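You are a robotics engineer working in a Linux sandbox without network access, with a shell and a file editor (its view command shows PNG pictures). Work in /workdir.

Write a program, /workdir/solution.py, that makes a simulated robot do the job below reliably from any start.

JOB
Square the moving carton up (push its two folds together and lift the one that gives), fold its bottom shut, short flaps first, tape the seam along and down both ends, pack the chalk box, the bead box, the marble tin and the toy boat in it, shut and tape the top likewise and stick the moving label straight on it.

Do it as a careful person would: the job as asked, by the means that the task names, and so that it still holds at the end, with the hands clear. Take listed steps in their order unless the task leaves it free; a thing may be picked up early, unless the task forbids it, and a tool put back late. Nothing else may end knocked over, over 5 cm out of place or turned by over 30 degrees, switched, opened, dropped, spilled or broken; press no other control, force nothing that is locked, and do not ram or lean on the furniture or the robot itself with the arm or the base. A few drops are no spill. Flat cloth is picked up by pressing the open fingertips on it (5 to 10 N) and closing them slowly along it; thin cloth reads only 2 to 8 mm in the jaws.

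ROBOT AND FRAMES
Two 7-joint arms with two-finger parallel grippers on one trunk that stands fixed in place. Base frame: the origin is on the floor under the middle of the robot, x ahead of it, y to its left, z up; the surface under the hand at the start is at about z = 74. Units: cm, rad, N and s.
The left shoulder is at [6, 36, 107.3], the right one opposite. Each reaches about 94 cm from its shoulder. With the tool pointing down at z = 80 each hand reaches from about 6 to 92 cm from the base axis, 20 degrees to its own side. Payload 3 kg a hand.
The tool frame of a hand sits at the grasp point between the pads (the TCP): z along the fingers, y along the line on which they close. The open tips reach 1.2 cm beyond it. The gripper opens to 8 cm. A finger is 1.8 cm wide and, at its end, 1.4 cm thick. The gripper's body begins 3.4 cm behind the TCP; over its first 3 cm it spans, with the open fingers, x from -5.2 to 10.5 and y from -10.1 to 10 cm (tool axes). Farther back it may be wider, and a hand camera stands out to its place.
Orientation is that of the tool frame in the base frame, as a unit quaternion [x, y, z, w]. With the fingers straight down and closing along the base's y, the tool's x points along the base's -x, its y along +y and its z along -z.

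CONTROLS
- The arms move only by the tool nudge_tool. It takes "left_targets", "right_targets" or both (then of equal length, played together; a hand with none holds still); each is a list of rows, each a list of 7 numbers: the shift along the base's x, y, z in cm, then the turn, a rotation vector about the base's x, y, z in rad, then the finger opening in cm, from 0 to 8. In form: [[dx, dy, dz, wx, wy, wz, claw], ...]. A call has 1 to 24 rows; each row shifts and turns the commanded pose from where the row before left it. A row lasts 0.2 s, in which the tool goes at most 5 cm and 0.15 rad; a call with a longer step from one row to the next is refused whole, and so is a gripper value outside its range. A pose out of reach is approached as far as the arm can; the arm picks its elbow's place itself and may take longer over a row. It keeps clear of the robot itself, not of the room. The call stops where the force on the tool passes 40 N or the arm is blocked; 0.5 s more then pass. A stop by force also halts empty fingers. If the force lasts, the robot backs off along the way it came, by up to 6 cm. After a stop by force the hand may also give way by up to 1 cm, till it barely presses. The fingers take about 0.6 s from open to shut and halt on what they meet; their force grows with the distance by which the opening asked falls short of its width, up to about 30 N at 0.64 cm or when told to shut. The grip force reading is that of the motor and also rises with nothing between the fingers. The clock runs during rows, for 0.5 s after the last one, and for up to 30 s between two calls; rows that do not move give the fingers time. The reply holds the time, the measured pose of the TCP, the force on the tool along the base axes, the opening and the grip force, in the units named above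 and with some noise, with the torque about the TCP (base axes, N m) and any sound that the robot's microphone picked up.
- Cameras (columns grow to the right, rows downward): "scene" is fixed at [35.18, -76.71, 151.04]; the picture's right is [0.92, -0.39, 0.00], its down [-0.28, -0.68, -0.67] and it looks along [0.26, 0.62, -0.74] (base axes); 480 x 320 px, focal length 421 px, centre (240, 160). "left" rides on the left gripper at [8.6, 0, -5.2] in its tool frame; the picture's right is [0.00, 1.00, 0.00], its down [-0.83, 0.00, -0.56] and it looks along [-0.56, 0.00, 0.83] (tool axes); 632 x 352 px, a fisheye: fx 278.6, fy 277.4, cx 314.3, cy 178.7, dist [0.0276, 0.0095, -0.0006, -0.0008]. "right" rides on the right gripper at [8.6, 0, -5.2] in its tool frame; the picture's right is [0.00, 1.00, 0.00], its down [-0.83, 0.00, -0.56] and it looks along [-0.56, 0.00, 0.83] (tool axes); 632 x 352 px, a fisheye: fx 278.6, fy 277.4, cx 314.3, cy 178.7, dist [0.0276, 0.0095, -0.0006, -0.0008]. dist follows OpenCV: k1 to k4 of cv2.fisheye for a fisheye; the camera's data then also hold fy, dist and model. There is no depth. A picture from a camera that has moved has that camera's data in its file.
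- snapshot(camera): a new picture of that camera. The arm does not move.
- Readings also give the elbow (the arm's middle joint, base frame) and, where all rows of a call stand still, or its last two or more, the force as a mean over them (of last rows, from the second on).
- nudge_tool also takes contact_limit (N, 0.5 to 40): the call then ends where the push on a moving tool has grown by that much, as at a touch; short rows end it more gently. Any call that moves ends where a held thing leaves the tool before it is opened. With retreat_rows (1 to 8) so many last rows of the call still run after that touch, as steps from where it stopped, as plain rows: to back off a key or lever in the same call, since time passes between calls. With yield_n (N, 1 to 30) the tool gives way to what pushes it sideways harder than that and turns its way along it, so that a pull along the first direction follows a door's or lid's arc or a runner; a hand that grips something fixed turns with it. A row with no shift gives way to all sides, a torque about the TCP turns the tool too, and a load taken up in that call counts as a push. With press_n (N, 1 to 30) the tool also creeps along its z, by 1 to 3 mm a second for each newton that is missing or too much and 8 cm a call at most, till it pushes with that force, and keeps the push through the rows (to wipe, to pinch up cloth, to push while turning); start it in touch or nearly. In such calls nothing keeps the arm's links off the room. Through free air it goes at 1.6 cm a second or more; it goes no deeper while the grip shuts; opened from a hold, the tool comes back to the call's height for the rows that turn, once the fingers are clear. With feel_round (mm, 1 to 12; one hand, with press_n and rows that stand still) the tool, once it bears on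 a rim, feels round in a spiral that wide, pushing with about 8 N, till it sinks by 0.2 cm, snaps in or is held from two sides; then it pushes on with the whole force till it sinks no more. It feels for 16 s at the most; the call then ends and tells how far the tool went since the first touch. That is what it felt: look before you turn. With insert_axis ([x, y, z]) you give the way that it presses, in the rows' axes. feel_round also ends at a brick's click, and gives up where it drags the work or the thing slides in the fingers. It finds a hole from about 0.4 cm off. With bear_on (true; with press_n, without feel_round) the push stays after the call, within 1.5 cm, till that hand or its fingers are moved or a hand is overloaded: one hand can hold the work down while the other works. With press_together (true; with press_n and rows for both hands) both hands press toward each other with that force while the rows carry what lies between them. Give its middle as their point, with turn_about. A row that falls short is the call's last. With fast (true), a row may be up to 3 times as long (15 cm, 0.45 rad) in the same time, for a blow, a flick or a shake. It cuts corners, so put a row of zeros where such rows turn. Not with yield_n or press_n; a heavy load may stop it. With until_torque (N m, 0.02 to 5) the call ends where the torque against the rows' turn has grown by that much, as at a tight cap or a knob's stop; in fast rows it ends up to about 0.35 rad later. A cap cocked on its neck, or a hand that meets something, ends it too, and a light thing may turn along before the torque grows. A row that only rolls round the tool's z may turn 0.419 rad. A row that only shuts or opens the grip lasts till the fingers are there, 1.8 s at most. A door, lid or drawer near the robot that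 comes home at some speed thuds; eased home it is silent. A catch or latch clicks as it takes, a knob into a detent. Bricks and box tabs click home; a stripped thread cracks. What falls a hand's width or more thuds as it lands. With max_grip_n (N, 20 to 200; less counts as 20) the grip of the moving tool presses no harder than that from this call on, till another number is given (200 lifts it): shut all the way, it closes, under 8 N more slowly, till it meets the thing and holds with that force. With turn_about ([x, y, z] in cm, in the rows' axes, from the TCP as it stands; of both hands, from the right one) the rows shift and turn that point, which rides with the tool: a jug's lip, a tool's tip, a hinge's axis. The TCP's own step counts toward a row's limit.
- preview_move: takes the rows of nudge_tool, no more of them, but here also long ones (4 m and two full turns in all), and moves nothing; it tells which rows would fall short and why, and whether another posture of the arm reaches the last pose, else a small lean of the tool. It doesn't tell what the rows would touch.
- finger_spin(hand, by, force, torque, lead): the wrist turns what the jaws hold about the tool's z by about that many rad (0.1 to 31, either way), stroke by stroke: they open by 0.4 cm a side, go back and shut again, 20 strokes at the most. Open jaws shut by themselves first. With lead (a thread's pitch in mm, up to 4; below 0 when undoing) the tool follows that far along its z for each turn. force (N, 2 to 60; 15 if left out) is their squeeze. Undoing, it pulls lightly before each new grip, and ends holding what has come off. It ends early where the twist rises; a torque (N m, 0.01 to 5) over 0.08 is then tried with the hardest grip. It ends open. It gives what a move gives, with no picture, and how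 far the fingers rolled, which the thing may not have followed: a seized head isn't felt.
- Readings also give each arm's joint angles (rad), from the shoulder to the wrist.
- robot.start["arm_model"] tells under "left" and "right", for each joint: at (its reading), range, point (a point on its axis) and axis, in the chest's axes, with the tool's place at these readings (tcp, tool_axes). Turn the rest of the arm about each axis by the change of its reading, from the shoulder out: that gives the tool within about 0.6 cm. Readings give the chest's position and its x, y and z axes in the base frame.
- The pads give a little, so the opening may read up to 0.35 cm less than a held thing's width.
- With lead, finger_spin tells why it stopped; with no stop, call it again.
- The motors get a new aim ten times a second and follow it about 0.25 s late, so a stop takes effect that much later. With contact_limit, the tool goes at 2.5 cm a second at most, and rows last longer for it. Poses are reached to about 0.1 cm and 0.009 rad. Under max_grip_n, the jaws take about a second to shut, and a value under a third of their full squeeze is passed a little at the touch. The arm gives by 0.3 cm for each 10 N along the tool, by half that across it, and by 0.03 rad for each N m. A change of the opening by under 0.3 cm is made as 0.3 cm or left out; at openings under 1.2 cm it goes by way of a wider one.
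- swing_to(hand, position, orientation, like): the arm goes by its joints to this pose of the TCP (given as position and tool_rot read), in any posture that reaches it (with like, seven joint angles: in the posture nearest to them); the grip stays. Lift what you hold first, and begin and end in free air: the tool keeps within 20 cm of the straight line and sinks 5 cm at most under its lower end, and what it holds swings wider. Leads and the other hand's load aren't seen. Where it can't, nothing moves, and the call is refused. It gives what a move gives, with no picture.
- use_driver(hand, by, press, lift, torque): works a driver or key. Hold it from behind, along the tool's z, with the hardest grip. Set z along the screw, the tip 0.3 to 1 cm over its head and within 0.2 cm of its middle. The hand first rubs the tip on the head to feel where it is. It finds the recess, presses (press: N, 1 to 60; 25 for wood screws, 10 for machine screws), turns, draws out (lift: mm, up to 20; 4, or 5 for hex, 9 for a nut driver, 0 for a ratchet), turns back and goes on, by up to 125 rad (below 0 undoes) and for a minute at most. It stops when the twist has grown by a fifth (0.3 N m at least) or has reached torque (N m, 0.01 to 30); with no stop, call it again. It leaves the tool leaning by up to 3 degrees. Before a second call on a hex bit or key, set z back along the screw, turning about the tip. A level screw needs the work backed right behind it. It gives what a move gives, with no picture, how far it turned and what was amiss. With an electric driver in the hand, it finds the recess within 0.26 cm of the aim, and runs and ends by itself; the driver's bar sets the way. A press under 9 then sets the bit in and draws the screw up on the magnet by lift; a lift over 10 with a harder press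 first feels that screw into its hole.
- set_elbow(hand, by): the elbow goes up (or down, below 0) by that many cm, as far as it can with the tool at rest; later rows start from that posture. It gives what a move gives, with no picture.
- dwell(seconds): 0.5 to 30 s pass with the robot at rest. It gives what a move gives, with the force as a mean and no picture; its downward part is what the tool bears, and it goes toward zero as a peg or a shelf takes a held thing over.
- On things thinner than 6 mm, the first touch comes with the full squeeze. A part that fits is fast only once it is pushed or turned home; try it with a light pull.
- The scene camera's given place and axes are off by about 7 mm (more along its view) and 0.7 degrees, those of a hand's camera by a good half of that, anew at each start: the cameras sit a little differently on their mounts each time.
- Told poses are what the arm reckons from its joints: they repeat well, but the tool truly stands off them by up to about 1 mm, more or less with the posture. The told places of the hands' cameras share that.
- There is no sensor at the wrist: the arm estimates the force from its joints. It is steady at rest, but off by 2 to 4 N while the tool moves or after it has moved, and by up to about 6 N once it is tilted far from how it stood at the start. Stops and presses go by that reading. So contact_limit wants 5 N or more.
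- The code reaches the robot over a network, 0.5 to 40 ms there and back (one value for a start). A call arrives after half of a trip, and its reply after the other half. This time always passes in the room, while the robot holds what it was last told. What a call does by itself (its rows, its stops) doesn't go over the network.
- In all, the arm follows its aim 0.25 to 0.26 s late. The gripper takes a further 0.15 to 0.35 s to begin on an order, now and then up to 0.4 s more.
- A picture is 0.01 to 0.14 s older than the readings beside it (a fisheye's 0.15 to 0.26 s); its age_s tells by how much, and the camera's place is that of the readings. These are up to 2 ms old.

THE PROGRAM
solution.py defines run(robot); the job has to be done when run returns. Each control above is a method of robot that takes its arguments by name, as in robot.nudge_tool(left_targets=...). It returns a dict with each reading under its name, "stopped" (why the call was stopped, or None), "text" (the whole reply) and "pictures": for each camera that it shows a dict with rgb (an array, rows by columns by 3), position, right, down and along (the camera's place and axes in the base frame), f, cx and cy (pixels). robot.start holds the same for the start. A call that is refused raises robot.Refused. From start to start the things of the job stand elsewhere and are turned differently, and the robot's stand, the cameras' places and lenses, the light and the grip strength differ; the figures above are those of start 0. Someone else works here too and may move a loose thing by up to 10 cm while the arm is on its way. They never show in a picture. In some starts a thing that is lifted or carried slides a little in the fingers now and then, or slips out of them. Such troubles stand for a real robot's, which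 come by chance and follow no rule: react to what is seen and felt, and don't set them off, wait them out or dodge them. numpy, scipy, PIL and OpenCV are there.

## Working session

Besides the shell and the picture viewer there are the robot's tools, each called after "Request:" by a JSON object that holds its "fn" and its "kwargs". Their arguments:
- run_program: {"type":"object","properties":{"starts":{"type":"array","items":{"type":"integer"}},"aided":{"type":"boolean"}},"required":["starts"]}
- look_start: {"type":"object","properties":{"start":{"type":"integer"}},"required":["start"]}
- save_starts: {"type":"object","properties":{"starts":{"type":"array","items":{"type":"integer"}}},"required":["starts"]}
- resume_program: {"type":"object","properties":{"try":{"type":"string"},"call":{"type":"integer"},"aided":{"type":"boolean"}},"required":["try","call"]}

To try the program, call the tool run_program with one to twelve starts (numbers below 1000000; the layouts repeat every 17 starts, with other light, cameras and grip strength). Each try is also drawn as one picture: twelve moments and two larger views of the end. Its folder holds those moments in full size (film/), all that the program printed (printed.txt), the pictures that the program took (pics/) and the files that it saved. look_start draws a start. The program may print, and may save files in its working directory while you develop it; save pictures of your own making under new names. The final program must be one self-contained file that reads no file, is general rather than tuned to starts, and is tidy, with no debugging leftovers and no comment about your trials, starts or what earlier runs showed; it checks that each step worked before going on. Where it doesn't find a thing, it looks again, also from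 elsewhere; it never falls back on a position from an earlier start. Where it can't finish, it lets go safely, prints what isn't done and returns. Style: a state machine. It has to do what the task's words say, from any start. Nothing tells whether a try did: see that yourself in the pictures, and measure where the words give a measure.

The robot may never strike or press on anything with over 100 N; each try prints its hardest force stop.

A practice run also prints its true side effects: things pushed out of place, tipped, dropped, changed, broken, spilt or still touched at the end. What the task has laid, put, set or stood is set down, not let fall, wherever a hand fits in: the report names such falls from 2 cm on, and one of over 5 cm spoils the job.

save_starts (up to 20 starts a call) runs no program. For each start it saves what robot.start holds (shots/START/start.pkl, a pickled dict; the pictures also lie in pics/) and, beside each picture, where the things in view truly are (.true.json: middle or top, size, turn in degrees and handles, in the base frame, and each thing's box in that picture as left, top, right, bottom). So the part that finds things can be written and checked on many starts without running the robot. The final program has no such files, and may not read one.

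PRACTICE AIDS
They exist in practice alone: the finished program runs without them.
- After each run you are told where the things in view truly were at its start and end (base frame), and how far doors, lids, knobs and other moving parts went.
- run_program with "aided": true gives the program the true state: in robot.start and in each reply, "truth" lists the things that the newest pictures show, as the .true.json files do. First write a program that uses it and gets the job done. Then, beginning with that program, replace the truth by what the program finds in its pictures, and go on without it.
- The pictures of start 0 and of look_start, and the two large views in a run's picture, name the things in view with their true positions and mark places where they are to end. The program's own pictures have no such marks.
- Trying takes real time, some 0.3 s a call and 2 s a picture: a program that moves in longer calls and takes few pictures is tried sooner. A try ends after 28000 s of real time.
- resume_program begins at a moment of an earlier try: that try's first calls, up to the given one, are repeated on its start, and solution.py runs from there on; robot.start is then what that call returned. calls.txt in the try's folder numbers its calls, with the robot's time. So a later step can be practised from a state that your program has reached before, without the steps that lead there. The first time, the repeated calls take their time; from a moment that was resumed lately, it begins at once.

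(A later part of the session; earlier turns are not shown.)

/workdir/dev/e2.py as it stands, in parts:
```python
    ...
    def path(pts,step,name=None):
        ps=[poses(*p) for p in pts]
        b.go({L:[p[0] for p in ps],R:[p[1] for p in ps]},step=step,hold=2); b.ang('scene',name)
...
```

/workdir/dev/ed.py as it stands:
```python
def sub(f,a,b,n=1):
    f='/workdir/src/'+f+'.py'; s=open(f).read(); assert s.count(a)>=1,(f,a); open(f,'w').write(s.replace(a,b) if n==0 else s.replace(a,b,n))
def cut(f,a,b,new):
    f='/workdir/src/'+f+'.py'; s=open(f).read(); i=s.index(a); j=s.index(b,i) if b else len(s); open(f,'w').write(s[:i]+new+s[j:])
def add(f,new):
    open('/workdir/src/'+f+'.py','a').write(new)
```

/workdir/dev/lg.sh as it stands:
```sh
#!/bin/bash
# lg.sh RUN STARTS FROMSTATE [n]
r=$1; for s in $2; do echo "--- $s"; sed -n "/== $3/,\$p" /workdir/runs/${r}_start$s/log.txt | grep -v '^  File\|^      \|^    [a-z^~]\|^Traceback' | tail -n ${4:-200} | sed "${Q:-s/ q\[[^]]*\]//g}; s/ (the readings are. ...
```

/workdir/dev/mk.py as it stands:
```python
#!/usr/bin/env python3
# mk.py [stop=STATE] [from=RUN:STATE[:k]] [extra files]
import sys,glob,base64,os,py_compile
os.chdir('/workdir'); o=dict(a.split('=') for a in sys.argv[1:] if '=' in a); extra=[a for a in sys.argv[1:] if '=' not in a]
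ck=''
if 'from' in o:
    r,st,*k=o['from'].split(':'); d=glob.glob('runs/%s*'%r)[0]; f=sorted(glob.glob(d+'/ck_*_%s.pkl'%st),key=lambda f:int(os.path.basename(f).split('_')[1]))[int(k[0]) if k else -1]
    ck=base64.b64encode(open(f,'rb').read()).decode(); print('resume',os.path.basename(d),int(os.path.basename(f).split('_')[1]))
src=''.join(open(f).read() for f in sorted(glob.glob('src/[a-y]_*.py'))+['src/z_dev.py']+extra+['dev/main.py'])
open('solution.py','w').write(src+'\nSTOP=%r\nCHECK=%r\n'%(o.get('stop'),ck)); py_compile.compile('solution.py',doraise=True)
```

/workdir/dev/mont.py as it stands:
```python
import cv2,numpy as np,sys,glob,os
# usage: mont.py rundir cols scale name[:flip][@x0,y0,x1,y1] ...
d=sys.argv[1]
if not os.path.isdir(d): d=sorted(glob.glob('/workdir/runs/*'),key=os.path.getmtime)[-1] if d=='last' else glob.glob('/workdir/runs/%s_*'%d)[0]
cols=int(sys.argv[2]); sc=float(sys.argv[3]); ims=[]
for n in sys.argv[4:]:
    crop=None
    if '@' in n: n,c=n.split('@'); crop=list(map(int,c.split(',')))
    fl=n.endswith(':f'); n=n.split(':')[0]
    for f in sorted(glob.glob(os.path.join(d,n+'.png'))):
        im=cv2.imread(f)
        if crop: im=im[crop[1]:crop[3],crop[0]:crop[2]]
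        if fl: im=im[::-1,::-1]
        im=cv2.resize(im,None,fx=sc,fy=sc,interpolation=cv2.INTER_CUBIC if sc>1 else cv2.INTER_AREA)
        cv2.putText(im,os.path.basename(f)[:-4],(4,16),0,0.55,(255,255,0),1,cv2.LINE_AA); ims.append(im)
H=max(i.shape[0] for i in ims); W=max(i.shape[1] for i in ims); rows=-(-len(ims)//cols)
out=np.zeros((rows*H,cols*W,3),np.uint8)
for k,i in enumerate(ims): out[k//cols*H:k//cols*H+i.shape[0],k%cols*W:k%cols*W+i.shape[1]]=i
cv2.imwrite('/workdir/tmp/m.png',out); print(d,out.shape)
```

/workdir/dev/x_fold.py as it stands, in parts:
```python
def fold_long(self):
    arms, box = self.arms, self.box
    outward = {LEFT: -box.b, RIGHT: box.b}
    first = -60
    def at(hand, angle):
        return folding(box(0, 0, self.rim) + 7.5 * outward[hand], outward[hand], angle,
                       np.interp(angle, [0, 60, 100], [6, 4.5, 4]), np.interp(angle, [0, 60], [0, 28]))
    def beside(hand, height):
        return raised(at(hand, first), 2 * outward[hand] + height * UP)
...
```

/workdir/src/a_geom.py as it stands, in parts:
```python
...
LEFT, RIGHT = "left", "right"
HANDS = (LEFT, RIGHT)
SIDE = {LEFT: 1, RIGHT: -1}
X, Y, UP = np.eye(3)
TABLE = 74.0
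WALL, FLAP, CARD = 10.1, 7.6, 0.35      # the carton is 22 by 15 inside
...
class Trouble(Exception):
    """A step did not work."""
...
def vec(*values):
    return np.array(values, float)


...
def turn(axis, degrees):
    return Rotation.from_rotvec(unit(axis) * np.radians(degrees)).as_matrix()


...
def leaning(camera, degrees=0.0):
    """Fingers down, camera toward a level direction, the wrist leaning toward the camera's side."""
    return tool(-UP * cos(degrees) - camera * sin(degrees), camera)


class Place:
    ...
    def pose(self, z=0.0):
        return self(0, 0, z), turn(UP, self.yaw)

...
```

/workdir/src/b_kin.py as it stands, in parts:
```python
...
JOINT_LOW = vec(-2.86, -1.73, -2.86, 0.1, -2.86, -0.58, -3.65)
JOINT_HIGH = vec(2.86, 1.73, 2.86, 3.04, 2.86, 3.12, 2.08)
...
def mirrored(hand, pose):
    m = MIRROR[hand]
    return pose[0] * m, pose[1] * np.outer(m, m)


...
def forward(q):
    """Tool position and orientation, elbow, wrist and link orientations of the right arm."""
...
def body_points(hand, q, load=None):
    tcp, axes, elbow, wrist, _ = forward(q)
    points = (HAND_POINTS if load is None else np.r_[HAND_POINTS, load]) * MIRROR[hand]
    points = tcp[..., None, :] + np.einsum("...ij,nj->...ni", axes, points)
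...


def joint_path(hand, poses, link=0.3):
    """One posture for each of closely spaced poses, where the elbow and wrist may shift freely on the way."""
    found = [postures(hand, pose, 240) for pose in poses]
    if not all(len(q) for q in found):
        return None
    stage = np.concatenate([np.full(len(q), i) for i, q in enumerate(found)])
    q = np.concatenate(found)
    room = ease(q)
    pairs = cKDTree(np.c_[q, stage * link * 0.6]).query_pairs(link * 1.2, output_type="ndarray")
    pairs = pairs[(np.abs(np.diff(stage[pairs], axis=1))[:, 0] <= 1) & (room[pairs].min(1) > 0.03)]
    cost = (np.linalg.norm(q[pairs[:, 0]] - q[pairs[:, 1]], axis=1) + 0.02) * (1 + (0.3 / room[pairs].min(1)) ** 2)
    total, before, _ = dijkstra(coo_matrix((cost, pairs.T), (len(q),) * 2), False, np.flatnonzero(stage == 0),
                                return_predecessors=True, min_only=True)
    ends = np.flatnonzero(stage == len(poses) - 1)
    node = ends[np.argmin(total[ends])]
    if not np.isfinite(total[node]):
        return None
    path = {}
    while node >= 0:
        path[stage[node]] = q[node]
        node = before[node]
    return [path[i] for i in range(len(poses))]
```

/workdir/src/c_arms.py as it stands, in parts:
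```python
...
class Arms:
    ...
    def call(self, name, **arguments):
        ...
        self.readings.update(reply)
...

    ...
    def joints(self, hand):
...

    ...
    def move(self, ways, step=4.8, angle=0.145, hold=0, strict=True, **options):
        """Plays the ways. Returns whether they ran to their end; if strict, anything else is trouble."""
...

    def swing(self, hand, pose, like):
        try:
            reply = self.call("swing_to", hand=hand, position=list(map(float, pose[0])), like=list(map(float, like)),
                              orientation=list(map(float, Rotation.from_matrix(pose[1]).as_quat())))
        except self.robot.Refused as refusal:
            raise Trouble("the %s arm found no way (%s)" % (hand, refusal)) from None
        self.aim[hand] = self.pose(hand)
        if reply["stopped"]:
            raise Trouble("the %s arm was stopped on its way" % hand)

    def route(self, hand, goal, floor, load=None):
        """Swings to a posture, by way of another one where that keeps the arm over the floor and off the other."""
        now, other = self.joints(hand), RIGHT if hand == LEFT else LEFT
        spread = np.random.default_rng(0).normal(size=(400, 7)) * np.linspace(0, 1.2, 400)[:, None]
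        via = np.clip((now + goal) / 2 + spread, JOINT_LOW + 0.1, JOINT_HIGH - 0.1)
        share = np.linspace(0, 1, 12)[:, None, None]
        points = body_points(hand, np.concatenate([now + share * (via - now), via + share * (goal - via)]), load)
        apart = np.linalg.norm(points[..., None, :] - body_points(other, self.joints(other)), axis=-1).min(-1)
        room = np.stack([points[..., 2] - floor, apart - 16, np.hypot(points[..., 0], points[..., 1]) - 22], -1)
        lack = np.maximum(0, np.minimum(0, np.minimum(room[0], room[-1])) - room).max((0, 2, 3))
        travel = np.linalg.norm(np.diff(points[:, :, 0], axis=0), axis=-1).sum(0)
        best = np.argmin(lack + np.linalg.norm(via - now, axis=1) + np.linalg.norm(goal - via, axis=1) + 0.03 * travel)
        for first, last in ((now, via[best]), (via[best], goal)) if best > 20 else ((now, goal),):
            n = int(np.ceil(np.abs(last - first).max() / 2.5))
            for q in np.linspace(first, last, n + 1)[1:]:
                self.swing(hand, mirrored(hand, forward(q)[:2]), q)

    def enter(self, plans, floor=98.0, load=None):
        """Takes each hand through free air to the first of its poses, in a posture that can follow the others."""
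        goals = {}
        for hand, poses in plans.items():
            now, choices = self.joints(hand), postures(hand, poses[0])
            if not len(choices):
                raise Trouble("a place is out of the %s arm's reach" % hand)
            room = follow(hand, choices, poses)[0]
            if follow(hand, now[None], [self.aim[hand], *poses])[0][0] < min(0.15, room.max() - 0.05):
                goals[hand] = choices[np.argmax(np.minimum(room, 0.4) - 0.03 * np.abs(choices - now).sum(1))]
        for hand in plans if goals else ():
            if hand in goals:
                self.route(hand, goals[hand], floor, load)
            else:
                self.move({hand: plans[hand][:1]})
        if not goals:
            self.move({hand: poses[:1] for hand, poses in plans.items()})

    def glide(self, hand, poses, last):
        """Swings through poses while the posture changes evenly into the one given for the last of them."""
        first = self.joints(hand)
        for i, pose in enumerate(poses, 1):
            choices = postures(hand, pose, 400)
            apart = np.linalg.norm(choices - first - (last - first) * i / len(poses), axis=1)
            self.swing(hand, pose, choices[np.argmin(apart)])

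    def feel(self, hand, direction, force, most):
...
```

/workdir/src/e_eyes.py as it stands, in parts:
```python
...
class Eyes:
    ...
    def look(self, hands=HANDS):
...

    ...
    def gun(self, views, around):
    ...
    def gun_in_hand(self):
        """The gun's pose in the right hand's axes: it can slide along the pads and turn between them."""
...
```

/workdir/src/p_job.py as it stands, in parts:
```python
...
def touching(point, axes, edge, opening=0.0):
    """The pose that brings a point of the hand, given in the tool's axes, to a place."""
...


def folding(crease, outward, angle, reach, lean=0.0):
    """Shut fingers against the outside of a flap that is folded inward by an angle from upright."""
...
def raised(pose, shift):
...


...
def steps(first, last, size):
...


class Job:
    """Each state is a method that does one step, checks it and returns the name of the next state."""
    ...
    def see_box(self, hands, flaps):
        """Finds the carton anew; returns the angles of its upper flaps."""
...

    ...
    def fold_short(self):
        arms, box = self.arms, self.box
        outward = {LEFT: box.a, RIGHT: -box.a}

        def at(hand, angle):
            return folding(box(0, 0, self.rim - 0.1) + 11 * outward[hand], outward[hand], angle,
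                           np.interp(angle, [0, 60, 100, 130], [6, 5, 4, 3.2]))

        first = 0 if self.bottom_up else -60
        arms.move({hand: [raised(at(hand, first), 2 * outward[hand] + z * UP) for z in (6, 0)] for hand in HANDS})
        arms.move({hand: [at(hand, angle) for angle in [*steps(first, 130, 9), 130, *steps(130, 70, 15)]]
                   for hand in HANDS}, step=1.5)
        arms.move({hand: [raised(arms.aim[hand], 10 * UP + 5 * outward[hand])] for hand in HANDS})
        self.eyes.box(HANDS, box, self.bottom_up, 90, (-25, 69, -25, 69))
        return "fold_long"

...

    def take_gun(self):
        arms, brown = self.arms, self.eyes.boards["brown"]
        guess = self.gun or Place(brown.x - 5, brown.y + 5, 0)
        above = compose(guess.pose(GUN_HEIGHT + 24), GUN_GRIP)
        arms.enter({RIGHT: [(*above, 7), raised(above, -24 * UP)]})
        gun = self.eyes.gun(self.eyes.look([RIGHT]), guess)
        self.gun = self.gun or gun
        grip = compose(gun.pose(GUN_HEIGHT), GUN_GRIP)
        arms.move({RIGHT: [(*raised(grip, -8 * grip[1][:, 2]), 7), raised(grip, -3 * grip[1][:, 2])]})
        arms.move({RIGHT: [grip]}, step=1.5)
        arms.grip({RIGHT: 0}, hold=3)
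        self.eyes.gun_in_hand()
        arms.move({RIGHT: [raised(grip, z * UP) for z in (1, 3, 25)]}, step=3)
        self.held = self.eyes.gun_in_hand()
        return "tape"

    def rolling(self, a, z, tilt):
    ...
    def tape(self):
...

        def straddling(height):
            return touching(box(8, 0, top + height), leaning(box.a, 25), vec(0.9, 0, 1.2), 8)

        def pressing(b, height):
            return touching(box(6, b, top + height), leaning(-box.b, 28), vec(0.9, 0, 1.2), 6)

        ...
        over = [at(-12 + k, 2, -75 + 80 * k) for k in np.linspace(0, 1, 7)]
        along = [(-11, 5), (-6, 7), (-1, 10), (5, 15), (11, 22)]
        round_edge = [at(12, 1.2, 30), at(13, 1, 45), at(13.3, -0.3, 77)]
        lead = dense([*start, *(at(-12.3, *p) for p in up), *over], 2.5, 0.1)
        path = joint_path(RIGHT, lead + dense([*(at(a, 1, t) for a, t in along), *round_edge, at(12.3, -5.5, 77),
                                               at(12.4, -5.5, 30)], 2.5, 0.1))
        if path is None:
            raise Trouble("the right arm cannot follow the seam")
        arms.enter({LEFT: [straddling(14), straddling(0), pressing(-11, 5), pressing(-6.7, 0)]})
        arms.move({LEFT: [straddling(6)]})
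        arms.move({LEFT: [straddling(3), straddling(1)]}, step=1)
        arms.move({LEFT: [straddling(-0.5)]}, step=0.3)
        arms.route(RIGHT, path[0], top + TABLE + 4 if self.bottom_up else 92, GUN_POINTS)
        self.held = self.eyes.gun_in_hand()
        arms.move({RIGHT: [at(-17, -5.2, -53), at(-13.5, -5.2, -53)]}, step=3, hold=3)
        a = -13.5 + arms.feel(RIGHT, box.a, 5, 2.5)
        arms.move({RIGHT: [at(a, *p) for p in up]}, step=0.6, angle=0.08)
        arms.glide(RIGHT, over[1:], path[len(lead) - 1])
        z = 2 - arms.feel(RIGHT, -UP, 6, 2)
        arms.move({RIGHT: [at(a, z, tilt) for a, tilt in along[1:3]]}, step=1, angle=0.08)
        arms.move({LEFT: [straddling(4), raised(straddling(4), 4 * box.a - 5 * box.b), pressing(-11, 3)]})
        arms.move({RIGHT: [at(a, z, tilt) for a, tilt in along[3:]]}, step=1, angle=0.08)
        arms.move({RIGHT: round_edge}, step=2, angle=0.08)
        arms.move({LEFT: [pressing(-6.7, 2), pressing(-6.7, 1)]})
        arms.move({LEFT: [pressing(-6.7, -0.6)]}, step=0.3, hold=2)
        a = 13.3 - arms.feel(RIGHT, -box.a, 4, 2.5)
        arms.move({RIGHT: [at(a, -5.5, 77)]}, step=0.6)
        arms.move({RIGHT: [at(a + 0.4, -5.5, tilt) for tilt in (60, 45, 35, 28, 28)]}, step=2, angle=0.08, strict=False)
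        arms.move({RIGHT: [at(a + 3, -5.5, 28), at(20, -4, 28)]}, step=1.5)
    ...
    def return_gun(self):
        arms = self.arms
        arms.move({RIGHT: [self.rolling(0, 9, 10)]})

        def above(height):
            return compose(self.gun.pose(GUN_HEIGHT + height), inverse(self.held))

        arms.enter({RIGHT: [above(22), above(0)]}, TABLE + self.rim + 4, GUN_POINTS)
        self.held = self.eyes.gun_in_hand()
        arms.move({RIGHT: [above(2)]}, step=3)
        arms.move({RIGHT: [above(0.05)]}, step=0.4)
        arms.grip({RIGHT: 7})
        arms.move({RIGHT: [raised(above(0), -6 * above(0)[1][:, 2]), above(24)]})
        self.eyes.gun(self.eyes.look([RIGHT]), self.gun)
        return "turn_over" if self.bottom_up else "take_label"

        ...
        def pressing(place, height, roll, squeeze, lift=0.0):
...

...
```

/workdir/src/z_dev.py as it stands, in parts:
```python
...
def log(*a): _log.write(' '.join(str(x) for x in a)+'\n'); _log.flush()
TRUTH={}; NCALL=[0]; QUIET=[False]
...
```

```bash
cd /workdir; python3 - <<'E'
exec(open('dev/ed.py').read())
sub('b_kin','''def joint_path(''','''def stops(first, last):
    """Postures on the straight way between two, so close that the tool neither swings wide nor sags between them."""
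    tcp = forward(np.linspace(first, last, 11))[0]
    wide = np.linalg.norm(tcp - np.linspace(tcp[0], tcp[-1], 11), axis=1).max()
    if wide < 14 and tcp[:, 2].min() > min(tcp[0, 2], tcp[-1, 2]) - 3 and np.abs(last - first).max() < 2.5:
        return [last]
    return stops(first, (first + last) / 2) + stops((first + last) / 2, last)


def joint_path(''')
cut('c_arms','    def swing(','    def enter(','''    def swing(self, hand, pose, like):
        """Goes to a pose by the joints. Returns False if the arm finds no way there."""
        try:
            reply = self.call("swing_to", hand=hand, position=list(map(float, pose[0])), like=list(map(float, like)),
                              orientation=list(map(float, Rotation.from_matrix(pose[1]).as_quat())))
        except self.robot.Refused:
            return False
        self.aim[hand] = self.pose(hand)
        if reply["stopped"]:
            raise Trouble("the %s arm was stopped on its way" % hand)
        return True

    def route(self, hand, goal, floor, load=None):
        """Swings to a posture, by way of another one where that keeps the arm over the floor and off the other."""
        other = body_points(OTHER[hand], self.joints(OTHER[hand]))
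        for attempt in range(6):
            now = self.joints(hand)
            spread = np.random.default_rng(attempt).normal(size=(400, 7)) * np.linspace(0.1 * attempt, 1.2, 400)[:, None]
            via = np.clip((now + goal) / 2 + spread, JOINT_LOW + 0.1, JOINT_HIGH - 0.1)
            share = np.linspace(0, 1, 12)[:, None, None]
            points = body_points(hand, np.concatenate([now + share * (via - now), via + share * (goal - via)]), load)
            apart = np.linalg.norm(points[..., None, :] - other, axis=-1).min(-1)
            room = np.stack([points[..., 2] - floor, apart - 16 - attempt,
                             np.hypot(points[..., 0], points[..., 1]) - 22 - 2 * attempt], -1)
            lack = np.maximum(0, np.minimum(0, np.minimum(room[0], room[-1])) - room).max((0, 2, 3))
            travel = np.linalg.norm(np.diff(points[:, :, 0], axis=0), axis=-1).sum(0)
            best = np.argmin(lack + np.linalg.norm(via - now, axis=1) + np.linalg.norm(goal - via, axis=1) + 0.03 * travel)
            way = stops(now, via[best]) + stops(via[best], goal) if best > 20 or attempt else stops(now, goal)
            if all(self.swing(hand, mirrored(hand, forward(q)[:2]), q) for q in way):
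                return
        raise Trouble("the %s arm finds no way" % hand)

''')
sub('c_arms','''            self.swing(hand, pose, choices[np.argmin(apart)])
''','''            if not self.swing(hand, pose, choices[np.argmin(apart)]):
                self.move({hand: [pose]}, step=2, angle=0.08)
''')
sub('a_geom','''SIDE = {LEFT: 1, RIGHT: -1}
''','''SIDE, OTHER = {LEFT: 1, RIGHT: -1}, {LEFT: RIGHT, RIGHT: LEFT}
''')
cut('p_job','    def fold_long(','    def take_gun(','''    def straddling(self, height, aside=0.0):
        """The left hand's pose with a finger on each long flap."""
        box = self.box
        return touching(box(8, aside, self.rim + CARD + height), leaning(box.a, 25), vec(0.9, 0, 1.2), 8)

    def fold_long(self):
        """The right hand holds the short flaps till the first long flap covers them; the left ends up holding all."""
        arms, box = self.arms, self.box
        outward, along = {LEFT: -box.b, RIGHT: box.b}, {LEFT: 0, RIGHT: -6.5}
        first = -28 if self.bottom_up else -60

        def at(hand, angle):
            return folding(box(along[hand], 0, self.rim) + 7.5 * outward[hand], outward[hand], angle,
                           np.interp(angle, [0, 60, 100], [6, 4.5, 4]), np.interp(angle, [0, 60], [0, 28]))

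        def beside(hand, height):
            return raised(at(hand, first), 2 * outward[hand] + height * UP)

        def holding(height):
            return box(0, 4.3, self.rim + 1.2 + height), leaning(box.b), 8

        arms.enter({LEFT: [beside(LEFT, 12), at(LEFT, 0), at(LEFT, 92)], RIGHT: [holding(14), at(RIGHT, 92)]})
        arms.move({LEFT: [beside(LEFT, 0)], RIGHT: [holding(4)]})
        arms.move({RIGHT: [holding(-0.5)]}, step=1.2)
        arms.move({LEFT: [at(LEFT, angle) for angle in steps(first, 65, 9)]}, step=1.2)
        arms.move({RIGHT: [holding(3), holding(11), beside(RIGHT, 8), beside(RIGHT, 0)]}, step=3)
        arms.move({LEFT: [at(LEFT, angle) for angle in steps(65, 94, 9)]}, step=1.2)
        arms.move({RIGHT: [at(RIGHT, angle) for angle in steps(first, 94, 9)]}, step=1.2, hold=2)
        arms.move({LEFT: [raised(arms.aim[LEFT], 4 * UP + 2 * outward[LEFT]),
                          raised(arms.aim[LEFT], 13 * UP + 4 * outward[LEFT] + 8 * box.a)]}, step=2.5)
        arms.enter({LEFT: [self.straddling(13, -1.5), self.straddling(0)]}, TABLE + self.rim + 9)
        arms.move({LEFT: [self.straddling(7.5, -1.5)]})
        arms.move({LEFT: [self.straddling(3, -1.5), self.straddling(1)]}, step=1)
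        arms.move({LEFT: [self.straddling(-0.4)]}, step=0.3)
        arms.move({RIGHT: [raised(arms.aim[RIGHT], 3 * UP), raised(arms.aim[RIGHT], 12 * UP - 6 * box.a)]})
        self.see_box([RIGHT], (90, 90, 90, 90))
        return "take_gun"

''')
cut('p_job','        def straddling(height):','        def pressing(b, height):','')
cut('p_job','        arms.enter({LEFT: [straddling(14)','        arms.route(RIGHT, path[0]','')
sub('p_job','arms.move({LEFT: [straddling(4), raised(straddling(4), 4 * box.a - 5 * box.b), pressing(-11, 3)]})','arms.move({LEFT: [self.straddling(4), raised(self.straddling(4), 4 * box.a - 5 * box.b), pressing(-11, 3)]})')
sub('p_job','''        arms.move({RIGHT: [raised(grip, z * UP) for z in (1, 3, 25)]}, step=3)
''','''        arms.move({RIGHT: [*(raised(grip, z * UP) for z in (1, 3, 9)), raised(grip, vec(max(0, 56 - gun.x), 0, 24))]},
                  step=3)
''')
sub('p_job','''        self.eyes.box(HANDS, box, self.bottom_up, 90, (-25, 69, -25, 69))
''','''        spread = -25 if self.bottom_up else -63
        self.box, self.shear, _ = self.eyes.box(HANDS, box, self.bottom_up, 90, (spread, 57, spread, 57))
''')
E
python3 dev/mk.py from=052_start7:fold_long
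```

```text
resume 052_start7 233
```

Request:
{"fn": "resume_program", "kwargs": {"try": "052_start7", "call": 233, "aided": true}}

```text
start 7: the program ran to its end; ended at 476 s after 29 calls; force stops 0; side effects: carton back top is still touched; carton front top is still touched; tape gun is still touched; picture: runs/054_start7/film.png
truly, at the start (base frame, cm): moving carton middle [47.8, 3.0, 74.2], turned -80.0 degrees; chalk box middle [63.7, 28.8, 76.4], turned 96.0 degrees; moving carton inside top [43.4, 2.3, 81.8], turned -80.0 degrees; bead box middle [51.7, 48.1, 76.8], turned 96.0 degrees; marble tin middle [53.7, 38.1, 76.8], turned 9.0 degrees; toy boat middle [61.4, 44.2, 77.0], turned 95.0 degrees; moving label middle [59.0, -47.7, 82.6], turned -88.0 degrees; small yellow play board middle [52.6, 36.6, 74.5], turned 9.0 degrees; moving carton back top flap middle [59.1, -10.2, 75.1], turned to 0.0 degrees (shut 90.0, open 0.0); moving carton leaflet middle [82.3, 5.7, 87.3], turned -92.0 degrees; moving carton back wall middle [50.4, -11.7, 75.1], turned to 178.0 degrees (shut 90.0, open 0.0); red tape gun middle [51.4, -31.6, 78.0], turned 2.0 degrees; moving carton left wall middle [47.2, 6.5, 74.8], turned to 2.0 degrees (shut 90.0, open 0.0); moving carton left bottom flap middle [38.9, 5.0, 74.8], turned to 0.0 degrees (shut 90.0, open 0.0); moving carton left top flap middle [55.6, 7.9, 74.8], turned to 0.0 degrees (shut 90.0, open 0.0); moving carton front top flap middle [56.6, 4.5, 74.2], turned to 0.0 degrees (shut 90.0, open 0.0)
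truly, at the end (base frame, cm): moving carton middle [64.1, 0.9, 79.2], turned -53.0 degrees; marble tin middle [61.9, -10.6, 76.5], turned -1.0 degrees; moving label middle [59.0, -47.7, 82.6], turned -88.0 degrees; moving carton left top flap middle [53.8, 2.0, 83.9], turned to 89.6 degrees (shut 90.0, open 0.0); moving carton left wall middle [51.4, 5.0, 79.2], turned to 87.9 degrees (shut 90.0, open 0.0); red tape gun middle [61.0, -31.9, 102.0], turned 1.0 degrees; moving carton front top flap middle [61.0, -1.4, 84.5], turned to 87.5 degrees (shut 90.0, open 0.0); moving carton back top flap middle [55.2, -6.5, 84.4], turned to 88.5 degrees (shut 90.0, open 0.0); moving carton back wall middle [52.1, -8.8, 79.2], turned to 92.1 degrees (shut 90.0, open 0.0); moving carton right top flap middle [62.4, -9.9, 83.9], turned to 89.6 degrees (shut 90.0, open 0.0); moving carton right bottom flap middle [62.4, -9.9, 74.5], turned to 89.7 degrees (shut 90.0, open 0.0); moving carton right wall middle [64.8, -12.9, 79.2], turned to 87.9 degrees (shut 90.0, open 0.0); label feeder middle [61.6, -47.6, 78.8], turned -88.0 degrees; moving carton leaflet middle [82.4, 5.7, 87.3], turned -92.0 degrees; small brown play board middle [51.8, -40.1, 74.5], turned -88.0 degrees; small yellow play board middle [52.6, 37.0, 74.5], turned 9.0 degrees
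truly, parts that move: moving carton back top flap turns from 90 (shut) to 0 (open) degrees: 0 at the start, -64.3 to 89.1 on the way, 88.5 at the end; moving carton back wall turns from 90 (shut) to 0 (open) degrees: 178 at the start, 92.1 to 178 on the way, 92.1 at the end; moving carton left wall turns from 90 (shut) to 0 (open) degrees: 2 at the start, 2 to 87.9 on the way, 87.9 at the end; moving carton left bottom flap turns from 90 (shut) to 0 (open) degrees: 0 at the start, 0 to 89.7 on the way, 89.7 at the end; moving carton left top flap turns from 90 (shut) to 0 (open) degrees: 0 at the start, 0 to 89.9 on the way, 89.6 at the end; moving carton front top flap turns from 90 (shut) to 0 (open) degrees: 0 at the start, -63.3 to 90 on the way, 87.5 at the end; moving carton right top flap turns from 90 (shut) to 0 (open) degrees: 54 at the start, 54 to 90.2 on the way, 89.6 at the end; moving carton right wall turns from 90 (shut) to 0 (open) degrees: 87.9 at the start, 87.9 to 87.9 on the way, 87.9 at the end
```

```bash
cd /workdir; Q='s/xx//' W=260 dev/lg.sh 054 7 fold_long; cat runs/054_start7/calls.txt | tail -12
```

```text
--- 7
== fold_long 233 429s
#234 432s L[72.3 5.6 99.4] F[-1.7 2.2 0.1] o0.0 q[-0.3 1.2 1.4 1.2 -1.2 1.6 -1.7] R[54.6 -6.5 99.7] F[0.7 1.4 -0.5] o8.0 q[-0.7 0.6 1.4 2.0 -0.7 1.1 0.4] 
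#235 433s L[72.3 5.5 87.4] F[-0.5 0.5 0.9] o0.0 q[-0.3 1.3 1.3 1.3 -1.3 1.4 -1.6] R[54.5 -6.5 89.8] F[0.6 -0.2 -0.7] o8.0 q[-0.6 0.7 1.2 2.1 -0.9 1.0 0.5] 
#236 434s R[54.7 -6.5 85.3] F[2.6 -1.6 3.4] o8.0 q[-0.5 0.8 1.1 2.1 -1.0 0.9 0.6] 
#237 438s L[61.1 -2.0 88.0] F[0.4 4.3 0.4] o0.0 q[-0.4 1.4 1.4 1.5 -0.9 1.4 -1.6] 
#238 441s R[47.6 -19.0 87.8] F[-0.1 -0.5 -0.3] o0.0 q[-1.1 0.6 1.4 2.5 -0.9 0.8 0.5] 
#239 443s L[60.6 -2.4 86.1] F[-6.2 3.0 9.4] o0.0 q[-0.4 1.4 1.4 1.5 -0.9 1.4 -1.6] 
#240 448s R[59.2 -11.2 86.4] F[1.5 0.3 4.1] o0.0 q[-0.6 0.7 1.0 2.2 -1.6 0.3 0.9] 
#241 450s L[59.7 6.8 98.8] F[-0.3 2.0 -1.2] o0.0 q[-0.6 1.3 1.6 1.6 -0.8 1.5 -1.6] 
#242 453s L[55.2 3.3 99.0] F[0.4 0.1 -0.5] o8.0 q[-0.9 0.8 1.5 2.2 -1.1 0.7 0.3] 
#243 454s L[55.2 3.2 93.5] F[0.5 2.3 3.1] o8.0 q[-0.8 0.9 1.3 2.2 -1.2 0.6 0.3] 
#244 456s L[54.0 2.5 87.2] F[1.6 -0.9 4.2] o8.0 q[-0.6 0.9 1.1 2.2 -1.4 0.5 0.5] 
#245 457s L[53.8 2.3 86.1] F[-3.4 1.0 12.7] o7.9 q[-0.6 0.9 1.1 2.2 -1.5 0.5 0.5] 
#246 460s R[62.6 -16.2 98.0] F[-1.3 -1.1 -3.2] o0.0 q[-1.0 0.6 1.3 2.2 -1.1 0.5 0.4] 
#247 463s R[65.4 -14.8 105.9] F[0.9 0.0 -0.1] o0.0 q[-0.7 0.9 1.5 1.7 -0.9 1.4 -1.3] 
   fit [58.0 -4.1 126.5 92.4 87.1 84.5 87.9 84.8] 0.92
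   A bbf=90 btf=88 bw=92 ftf=88 ltf=90 lw=88 rbf=90 rtf=90 rw=88 ([64.0, 0.8, 79.2], -53.0, 90) False
== take_gun 248 463s
#249 465s R[46.5 -33.6 102.2] F[-1.6 -1.5 -1.7] o7.0 q[-1.9 1.3 2.0 2.8 -1.5 1.1 -2.2] 
   fit [46.0 -33.6 0.5] 0.75
   fit [38.3 -33.7 180.9] 0.64
   gun centre [51.0 -31.9 74.0] 0.5
   T red tape gun {'centre': [51.1, -31.5, 78.0], 'yaw': 1.0, 'tilt': 0, 'handles': [[41.7, -33.4, 78.0]]}
#251 469s R[44.7 -33.7 80.8] F[-1.4 -1.8 -2.0] o7.0 q[-1.4 0.6 1.1 2.7 -2.3 0.4 -1.3] 
#252 470s R[46.0 -33.8 78.2] F[-1.0 -0.7 -1.1] o7.0 q[-1.3 0.7 1.0 2.6 -2.3 0.5 -1.4] 
#253 472s R[46.0 -33.8 78.2] F[-3.1 -1.1 -2.3] o2.2 q[-1.3 0.7 1.0 2.6 -2.3 0.5 -1.4] 
   fit [0.3 0.4 6.8] 0.55
   gun err centre [0.1 -0.1 0.1] handle [0.2 -0.0 1.2]
#255 475s R[56.0 -33.7 102.2] F[-1.7 -1.8 -6.9] o2.2 q[-2.0 -0.2 1.9 2.0 -2.7 -0.6 -0.4] 
   fit [0.3 -0.2 2.6] 0.50
   gun err centre [0.1 -0.1 -0.2] handle [0.2 -0.0 0.2]
== tape 256 475s
REFUSED swing_to it found no way there; nothing moved
REFUSED swing_to it found no way there; nothing moved
REFUSED swing_to it found no way there; nothing moved
REFUSED swing_to it found no way there; nothing moved
REFUSED swing_to it found no way there; nothing moved
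REFUSED swing_to it found no way there; nothing moved
<run_path>.Trouble: the right arm finds no way

245 457.4 s nudge_tool
246 459.5 s nudge_tool
247 462.6 s nudge_tool
248 462.6 s snapshot
249 465.0 s nudge_tool
250 465.0 s snapshot
251 468.9 s nudge_tool
252 469.8 s nudge_tool
253 472.0 s nudge_tool
254 472.0 s snapshot
255 475.0 s nudge_tool
256 475.0 s snapshot
```

```bash
cd /workdir; python3 - <<'E'
exec(open('dev/ed.py').read())
sub('c_arms','''                return
        raise Trouble("the %s arm finds no way" % hand)
''','''                return
            eased = np.clip(self.joints(hand), JOINT_LOW + 0.3, JOINT_HIGH - 0.3)
            self.move({hand: [(self.aim[hand][0] + UP, mirrored(hand, forward(eased)[:2])[1])]}, strict=False)
        raise Trouble("the %s arm finds no way" % hand)
''')
sub('p_job','''        arms.move({RIGHT: [*(raised(grip, z * UP) for z in (1, 3, 9)), raised(grip, vec(max(0, 56 - gun.x), 0, 24))]},
                  step=3)
''','''        arms.move({RIGHT: [raised(grip, z * UP) for z in (1, 4)]}, step=3)
        arms.glide(RIGHT, [raised(grip, z * UP) for z in (13, 24)], posture)
''')
sub('p_job','''        gun = self.eyes.gun(self.eyes.look([RIGHT]), guess)
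''','''        gun, posture = self.eyes.gun(self.eyes.look([RIGHT]), guess), arms.joints(RIGHT)
''')
sub('p_job','''        self.held = self.eyes.gun_in_hand()
        arms.move({RIGHT: [above(2)]}, step=3)
''','''        self.held, posture = self.eyes.gun_in_hand(), arms.joints(RIGHT)
        arms.move({RIGHT: [above(2)]}, step=3)
''')
sub('p_job','''        arms.move({RIGHT: [raised(above(0), -6 * above(0)[1][:, 2]), above(24)]})
''','''        arms.move({RIGHT: [raised(above(0), -6 * above(0)[1][:, 2])]})
        arms.glide(RIGHT, [above(15), above(24)], posture)
''')
E
python3 dev/mk.py from=054_start7:take_gun
```

```text
resume 054_start7 248
```

Request:
{"fn": "resume_program", "kwargs": {"try": "054_start7", "call": 248, "aided": true}}

```text
start 7: the program ran to its end; ended at 559 s after 62 calls; force stops 0; side effects: none; picture: runs/055_start7/film.png
truly, at the start (base frame, cm): moving carton middle [47.8, 3.0, 74.2], turned -80.0 degrees; chalk box middle [63.7, 28.8, 76.4], turned 96.0 degrees; moving carton inside top [43.4, 2.3, 81.8], turned -80.0 degrees; bead box middle [51.7, 48.1, 76.8], turned 96.0 degrees; marble tin middle [53.7, 38.1, 76.8], turned 9.0 degrees; toy boat middle [61.4, 44.2, 77.0], turned 95.0 degrees; moving label middle [59.0, -47.7, 82.6], turned -88.0 degrees; small yellow play board middle [52.6, 36.6, 74.5], turned 9.0 degrees; moving carton back top flap middle [59.1, -10.2, 75.1], turned to 0.0 degrees (shut 90.0, open 0.0); moving carton leaflet middle [82.3, 5.7, 87.3], turned -92.0 degrees; moving carton back wall middle [50.4, -11.7, 75.1], turned to 178.0 degrees (shut 90.0, open 0.0); red tape gun middle [51.4, -31.6, 78.0], turned 2.0 degrees; moving carton left wall middle [47.2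, 6.5, 74.8], turned to 2.0 degrees (shut 90.0, open 0.0); moving carton left bottom flap middle [38.9, 5.0, 74.8], turned to 0.0 degrees (shut 90.0, open 0.0); moving carton left top flap middle [55.6, 7.9, 74.8], turned to 0.0 degrees (shut 90.0, open 0.0); moving carton front top flap middle [56.6, 4.5, 74.2], turned to 0.0 degrees (shut 90.0, open 0.0)
truly, at the end (base frame, cm): moving carton middle [64.0, 0.7, 79.2], turned -54.0 degrees; marble tin middle [61.8, -10.7, 76.5], turned -2.0 degrees; moving label middle [59.0, -47.7, 82.6], turned -88.0 degrees; red tape gun middle [51.3, -31.7, 78.0], turned 1.0 degrees; moving carton left top flap middle [53.7, 1.9, 83.9], turned to 90.0 degrees (shut 90.0, open 0.0); small yellow play board middle [52.6, 37.0, 74.5], turned 9.0 degrees; moving carton left wall middle [51.3, 4.9, 79.2], turned to 87.8 degrees (shut 90.0, open 0.0); moving carton front top flap middle [60.9, -1.6, 84.3], turned to 90.3 degrees (shut 90.0, open 0.0); small brown play board middle [51.8, -40.1, 74.5], turned -88.0 degrees; moving carton leaflet middle [82.4, 5.7, 87.3], turned -92.0 degrees; label feeder middle [61.6, -47.6, 78.8], turned -88.0 degrees; moving carton back top flap middle [55.0, -6.6, 84.3], turned to 90.2 degrees (shut 90.0, open 0.0); moving carton right top flap middle [62.2, -10.1, 83.9], turned to 90.0 degrees (shut 90.0, open 0.0); moving carton back wall middle [52.0, -8.8, 79.2], turned to 92.2 degrees (shut 90.0, open 0.0); moving carton right wall middle [64.6, -13.1, 79.2], turned to 87.8 degrees (shut 90.0, open 0.0); moving carton right bottom flap middle [62.2, -10.1, 74.5], turned to 89.7 degrees (shut 90.0, open 0.0)
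truly, parts that move: moving carton back top flap turns from 90 (shut) to 0 (open) degrees: 0 at the start, -64.3 to 90.3 on the way, 90.2 at the end; moving carton back wall turns from 90 (shut) to 0 (open) degrees: 178 at the start, 92.1 to 178 on the way, 92.2 at the end; moving carton left wall turns from 90 (shut) to 0 (open) degrees: 2 at the start, 2 to 87.9 on the way, 87.8 at the end; moving carton left bottom flap turns from 90 (shut) to 0 (open) degrees: 0 at the start, 0 to 89.7 on the way, 89.7 at the end; moving carton left top flap turns from 90 (shut) to 0 (open) degrees: 0 at the start, 0 to 90 on the way, 90 at the end; moving carton front top flap turns from 90 (shut) to 0 (open) degrees: 0 at the start, -63.3 to 90.3 on the way, 90.3 at the end; moving carton right top flap turns from 90 (shut) to 0 (open) degrees: 54 at the start, 54 to 90.2 on the way, 90 at the end; moving carton right wall turns from 90 (shut) to 0 (open) degrees: 87.9 at the start, 87.8 to 87.9 on the way, 87.8 at the end
```

```bash
cd /workdir; dev/lg.sh 055 7 take_gun | grep -v "^#2[6-9]"
```

```text
--- 7
== take_gun 248 463s
#249 465s R[46.5 -33.6 102.2] F[-0.5 -0.8 -1.4] o7.0 
   fit [46.2 -33.4 0.1] 0.78
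   fit [38.4 -33.5 180.4] 0.64
   gun centre [51.2 -31.7 74.0] 0.1
   T red tape gun {'centre': [51.1, -31.5, 78.0], 'yaw': 1.0, 'tilt': 0, 'handles': [[41.7, -33.4, 78.0]]}
#251 468s R[44.9 -33.5 80.8] F[-2.2 -1.8 -1.5] o7.0 
#252 470s R[46.2 -33.5 78.2] F[-0.5 -2.3 -2.1] o7.0 
#253 472s R[46.2 -33.6 78.3] F[-1.9 -0.9 -2.3] o2.2 
   fit [0.2 -0.4 1.5] 0.53
   gun err centre [0.3 -0.1 -0.2] handle [0.3 0.0 -0.0]
#255 473s R[46.2 -33.7 82.2] F[-0.2 -0.7 -7.3] o2.2 
#256 475s sw R[46.1 -33.5 91.0] F[-1.7 -0.9 -5.7] o2.2 
#257 476s sw R[46.1 -33.5 102.0] F[-0.7 -0.3 -7.5] o2.2 
   fit [0.3 -0.3 1.3] 0.59
   gun err centre [0.3 -0.1 -0.2] handle [0.3 -0.1 0.0]
== tape 258 476s
#259 479s sw R[65.4 -28.2 115.8] F[0.1 -1.5 -7.3] o2.2 
   fit [0.3 -0.6 1.0] 0.59
   gun err centre [0.0 0.5 -0.1] handle [0.1 0.4 -0.2]
   fit [0.2 -0.3 2.2] 0.51
   gun err centre [0.2 -0.1 -0.3] handle [0.0 -0.1 -0.3]
== return_gun 299 543s
#300 545s R[57.9 -4.2 113.3] F[-1.6 -1.4 -9.0] o2.2 
#301 549s R[46.5 -33.5 100.4] F[-1.7 -0.3 -5.6] o2.2 
   fit [0.3 -0.4 1.5] 0.49
   gun err centre [0.4 -0.0 -0.3] handle [0.3 -0.0 -0.2]
#303 552s R[46.4 -33.5 80.5] F[-1.1 -3.1 -6.5] o2.2 
#304 553s R[46.4 -33.5 78.5] F[-0.8 -2.6 -4.7] o2.2 
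#305 555s R[46.5 -33.5 78.6] F[-1.9 -2.5 -3.4] o7.0 
#306 556s R[43.5 -33.6 83.8] F[-1.3 -1.7 -2.0] o7.0 
REFUSED swing_to it found no way there; nothing moved
#307 557s R[46.4 -33.5 93.5] F[-1.6 -2.1 -2.8] o7.0 
#308 559s sw R[46.2 -33.5 102.5] F[0.1 -1.3 -2.1] o7.0 
   fit [46.5 -33.5 0.4] 0.77
   fit [38.7 -33.6 180.5] 0.64
   gun centre [51.4 -31.8 74.0] 0.4
   T red tape gun {'centre': [51.3, -31.7, 78.0], 'yaw': 1.0, 'tilt': 0, 'handles': [[42.0, -33.6, 78.0]]}
== take_label 309 559s
```

View /workdir/runs/055_start7/film.png

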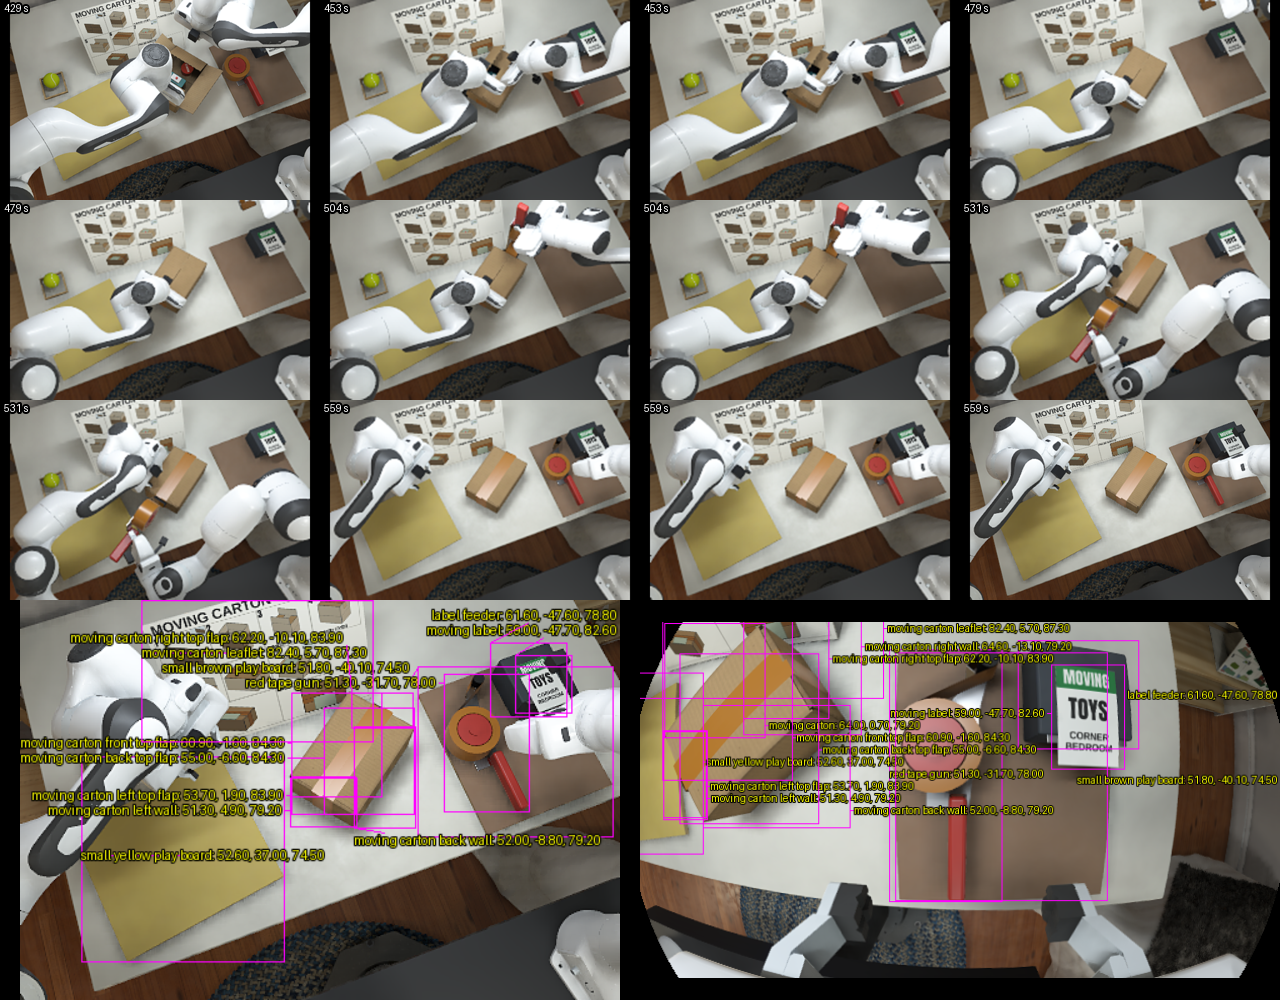

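```bash
cd /workdir; cat > dev/x_peek.py <<'E'
def take_label(self):
    arms=self.arms; box=self.box
    self.see_box(HANDS,(90,90,90,90)); box=self.box
    arms.enter({h:[(box(SIDE[h]*17,0,9),leaning(SIDE[h]*box.a,35),8)] for h in HANDS}); self.eyes.look()
    arms.move({h:[raised(arms.aim[h],14*UP)] for h in HANDS})
    t=TRUTH['moving label']; log(t); log(TRUTH['label feeder'])
    arms.enter({RIGHT:[(vec(*t['centre'])+vec(-13,0,5),leaning(-X,50)@turn(UP,180),5)],LEFT:[(vec(68,-6,93),leaning(-X,45)@turn(UP,180),8)]}); self.eyes.look()
    arms.enter({RIGHT:[(vec(*t['centre'])+vec(-10,0,1.5),leaning(-X,50)@turn(UP,90),5)]}); self.eyes.look([RIGHT])
Job.take_label=take_label
E
python3 dev/mk.py from=055_start7:take_label dev/x_peek.py
```

```text
resume 055_start7 309
```

Request:
{"fn": "resume_program", "kwargs": {"try": "055_start7", "call": 309, "aided": true}}

```text
start 7: the program ran to its end; ended at 574 s after 12 calls; force stops 0; side effects: none; picture: runs/056_start7/film.png
truly, at the start (base frame, cm): moving carton middle [47.8, 3.0, 74.2], turned -80.0 degrees; chalk box middle [63.7, 28.8, 76.4], turned 96.0 degrees; moving carton inside top [43.4, 2.3, 81.8], turned -80.0 degrees; bead box middle [51.7, 48.1, 76.8], turned 96.0 degrees; marble tin middle [53.7, 38.1, 76.8], turned 9.0 degrees; toy boat middle [61.4, 44.2, 77.0], turned 95.0 degrees; moving label middle [59.0, -47.7, 82.6], turned -88.0 degrees; small yellow play board middle [52.6, 36.6, 74.5], turned 9.0 degrees; moving carton back top flap middle [59.1, -10.2, 75.1], turned to 0.0 degrees (shut 90.0, open 0.0); moving carton leaflet middle [82.3, 5.7, 87.3], turned -92.0 degrees; moving carton back wall middle [50.4, -11.7, 75.1], turned to 178.0 degrees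 (shut 90.0, open 0.0); red tape gun middle [51.4, -31.6, 78.0], turned 2.0 degrees; moving carton left wall middle [47.2, 6.5, 74.8], turned to 2.0 degrees (shut 90.0, open 0.0); moving carton left bottom flap middle [38.9, 5.0, 74.8], turned to 0.0 degrees (shut 90.0, open 0.0); moving carton left top flap middle [55.6, 7.9, 74.8], turned to 0.0 degrees (shut 90.0, open 0.0); moving carton front top flap middle [56.6, 4.5, 74.2], turned to 0.0 degrees (shut 90.0, open 0.0)
truly, at the end (base frame, cm): moving carton middle [64.0, 0.7, 79.2], turned -54.0 degrees; moving label middle [59.0, -47.7, 82.6], turned -88.0 degrees; moving carton right top flap middle [62.2, -10.1, 83.9], turned to 90.0 degrees (shut 90.0, open 0.0); moving carton front top flap middle [60.9, -1.6, 84.3], turned to 90.3 degrees (shut 90.0, open 0.0); small brown play board middle [51.8, -40.1, 74.5], turned -88.0 degrees; label feeder middle [61.6, -47.6, 78.8], turned -88.0 degrees; moving carton back top flap middle [55.0, -6.6, 84.3], turned to 90.2 degrees (shut 90.0, open 0.0); moving carton right wall middle [64.6, -13.1, 79.2], turned to 87.8 degrees (shut 90.0, open 0.0); red tape gun middle [51.3, -31.7, 78.0], turned 1.0 degrees; moving carton left top flap middle [53.7, 1.9, 83.9], turned to 90.0 degrees (shut 90.0, open 0.0); moving carton leaflet middle [82.4, 5.7, 87.3], turned -92.0 degrees; moving carton back wall middle [52.0, -8.8, 79.2], turned to 92.2 degrees (shut 90.0, open 0.0); moving carton left wall middle [51.3, 4.9, 79.2], turned to 87.8 degrees (shut 90.0, open 0.0)
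truly, parts that move: moving carton back top flap turns from 90 (shut) to 0 (open) degrees: 0 at the start, 0 to 90.3 on the way, 90.2 at the end; moving carton back wall turns from 90 (shut) to 0 (open) degrees: 178 at the start, 92.1 to 178 on the way, 92.2 at the end; moving carton left wall turns from 90 (shut) to 0 (open) degrees: 2 at the start, 2 to 87.9 on the way, 87.8 at the end; moving carton left bottom flap turns from 90 (shut) to 0 (open) degrees: 0 at the start, 0 to 89.7 on the way, 89.7 at the end; moving carton left top flap turns from 90 (shut) to 0 (open) degrees: 0 at the start, 0 to 90 on the way, 90 at the end; moving carton front top flap turns from 90 (shut) to 0 (open) degrees: 0 at the start, 0 to 90.3 on the way, 90.3 at the end; moving carton right top flap turns from 90 (shut) to 0 (open) degrees: 89.6 at the start, 89.6 to 90 on the way, 90 at the end; moving carton right wall turns from 90 (shut) to 0 (open) degrees: 87.9 at the start, 87.8 to 87.9 on the way, 87.8 at the end
```

```bash
cd /workdir; dev/lg.sh 056 7 take_label; python3 dev/mont.py runs/056_start7 2 1 '3*take_label*'
```

```text
--- 7
== take_label 309 559s
#310 563s L[50.3 6.3 105.4] F[-0.5 0.9 0.1] o0.0 R[65.8 -14.5 105.7] F[0.3 -0.4 -0.4] o0.0 
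   fit [58.0 -4.1 126.1 92.5 85.5 85.5 86.6 83.6] 0.93
   A btf=90 bw=92 ftf=90 ltf=90 lw=88 rtf=90 rw=88 ([64.0, 0.7, 79.2], -54.0, 90) False
#313 565s L[48.0 9.6 82.7] F[-0.2 -2.8 0.8] o8.0 R[68.0 -17.8 83.0] F[1.8 -1.1 -1.0] o8.0 
#316 566s L[48.0 9.7 96.7] F[1.1 -0.6 1.9] o8.0 R[68.0 -17.8 97.0] F[2.4 -1.7 -1.1] o8.0 
{'name': 'moving label', 'centre': [59.0, -47.7, 82.6], 'size': [7.6, 11.4, 0.0], 'yaw': -88.0, 'tilt': 0, 'foot_top_z': [82.5, 82.7], 'n': 315}
{'name': 'label feeder', 'centre': [61.6, -47.6, 78.8], 'size': [12.0, 11.8, 7.5], 'yaw': -88.0, 'tilt': 0, 'foot_top_z': [75.1, 82.6], 'n': 312}
#317 571s L[68.1 -6.0 92.6] F[0.3 -3.0 1.4] o8.0 R[46.1 -47.7 87.7] F[-1.3 -1.5 -3.0] o5.0 
#320 574s sw R[49.0 -47.7 84.2] F[-2.7 -1.5 -2.6] o5.0 
runs/056_start7 (1408, 1264, 3)
```

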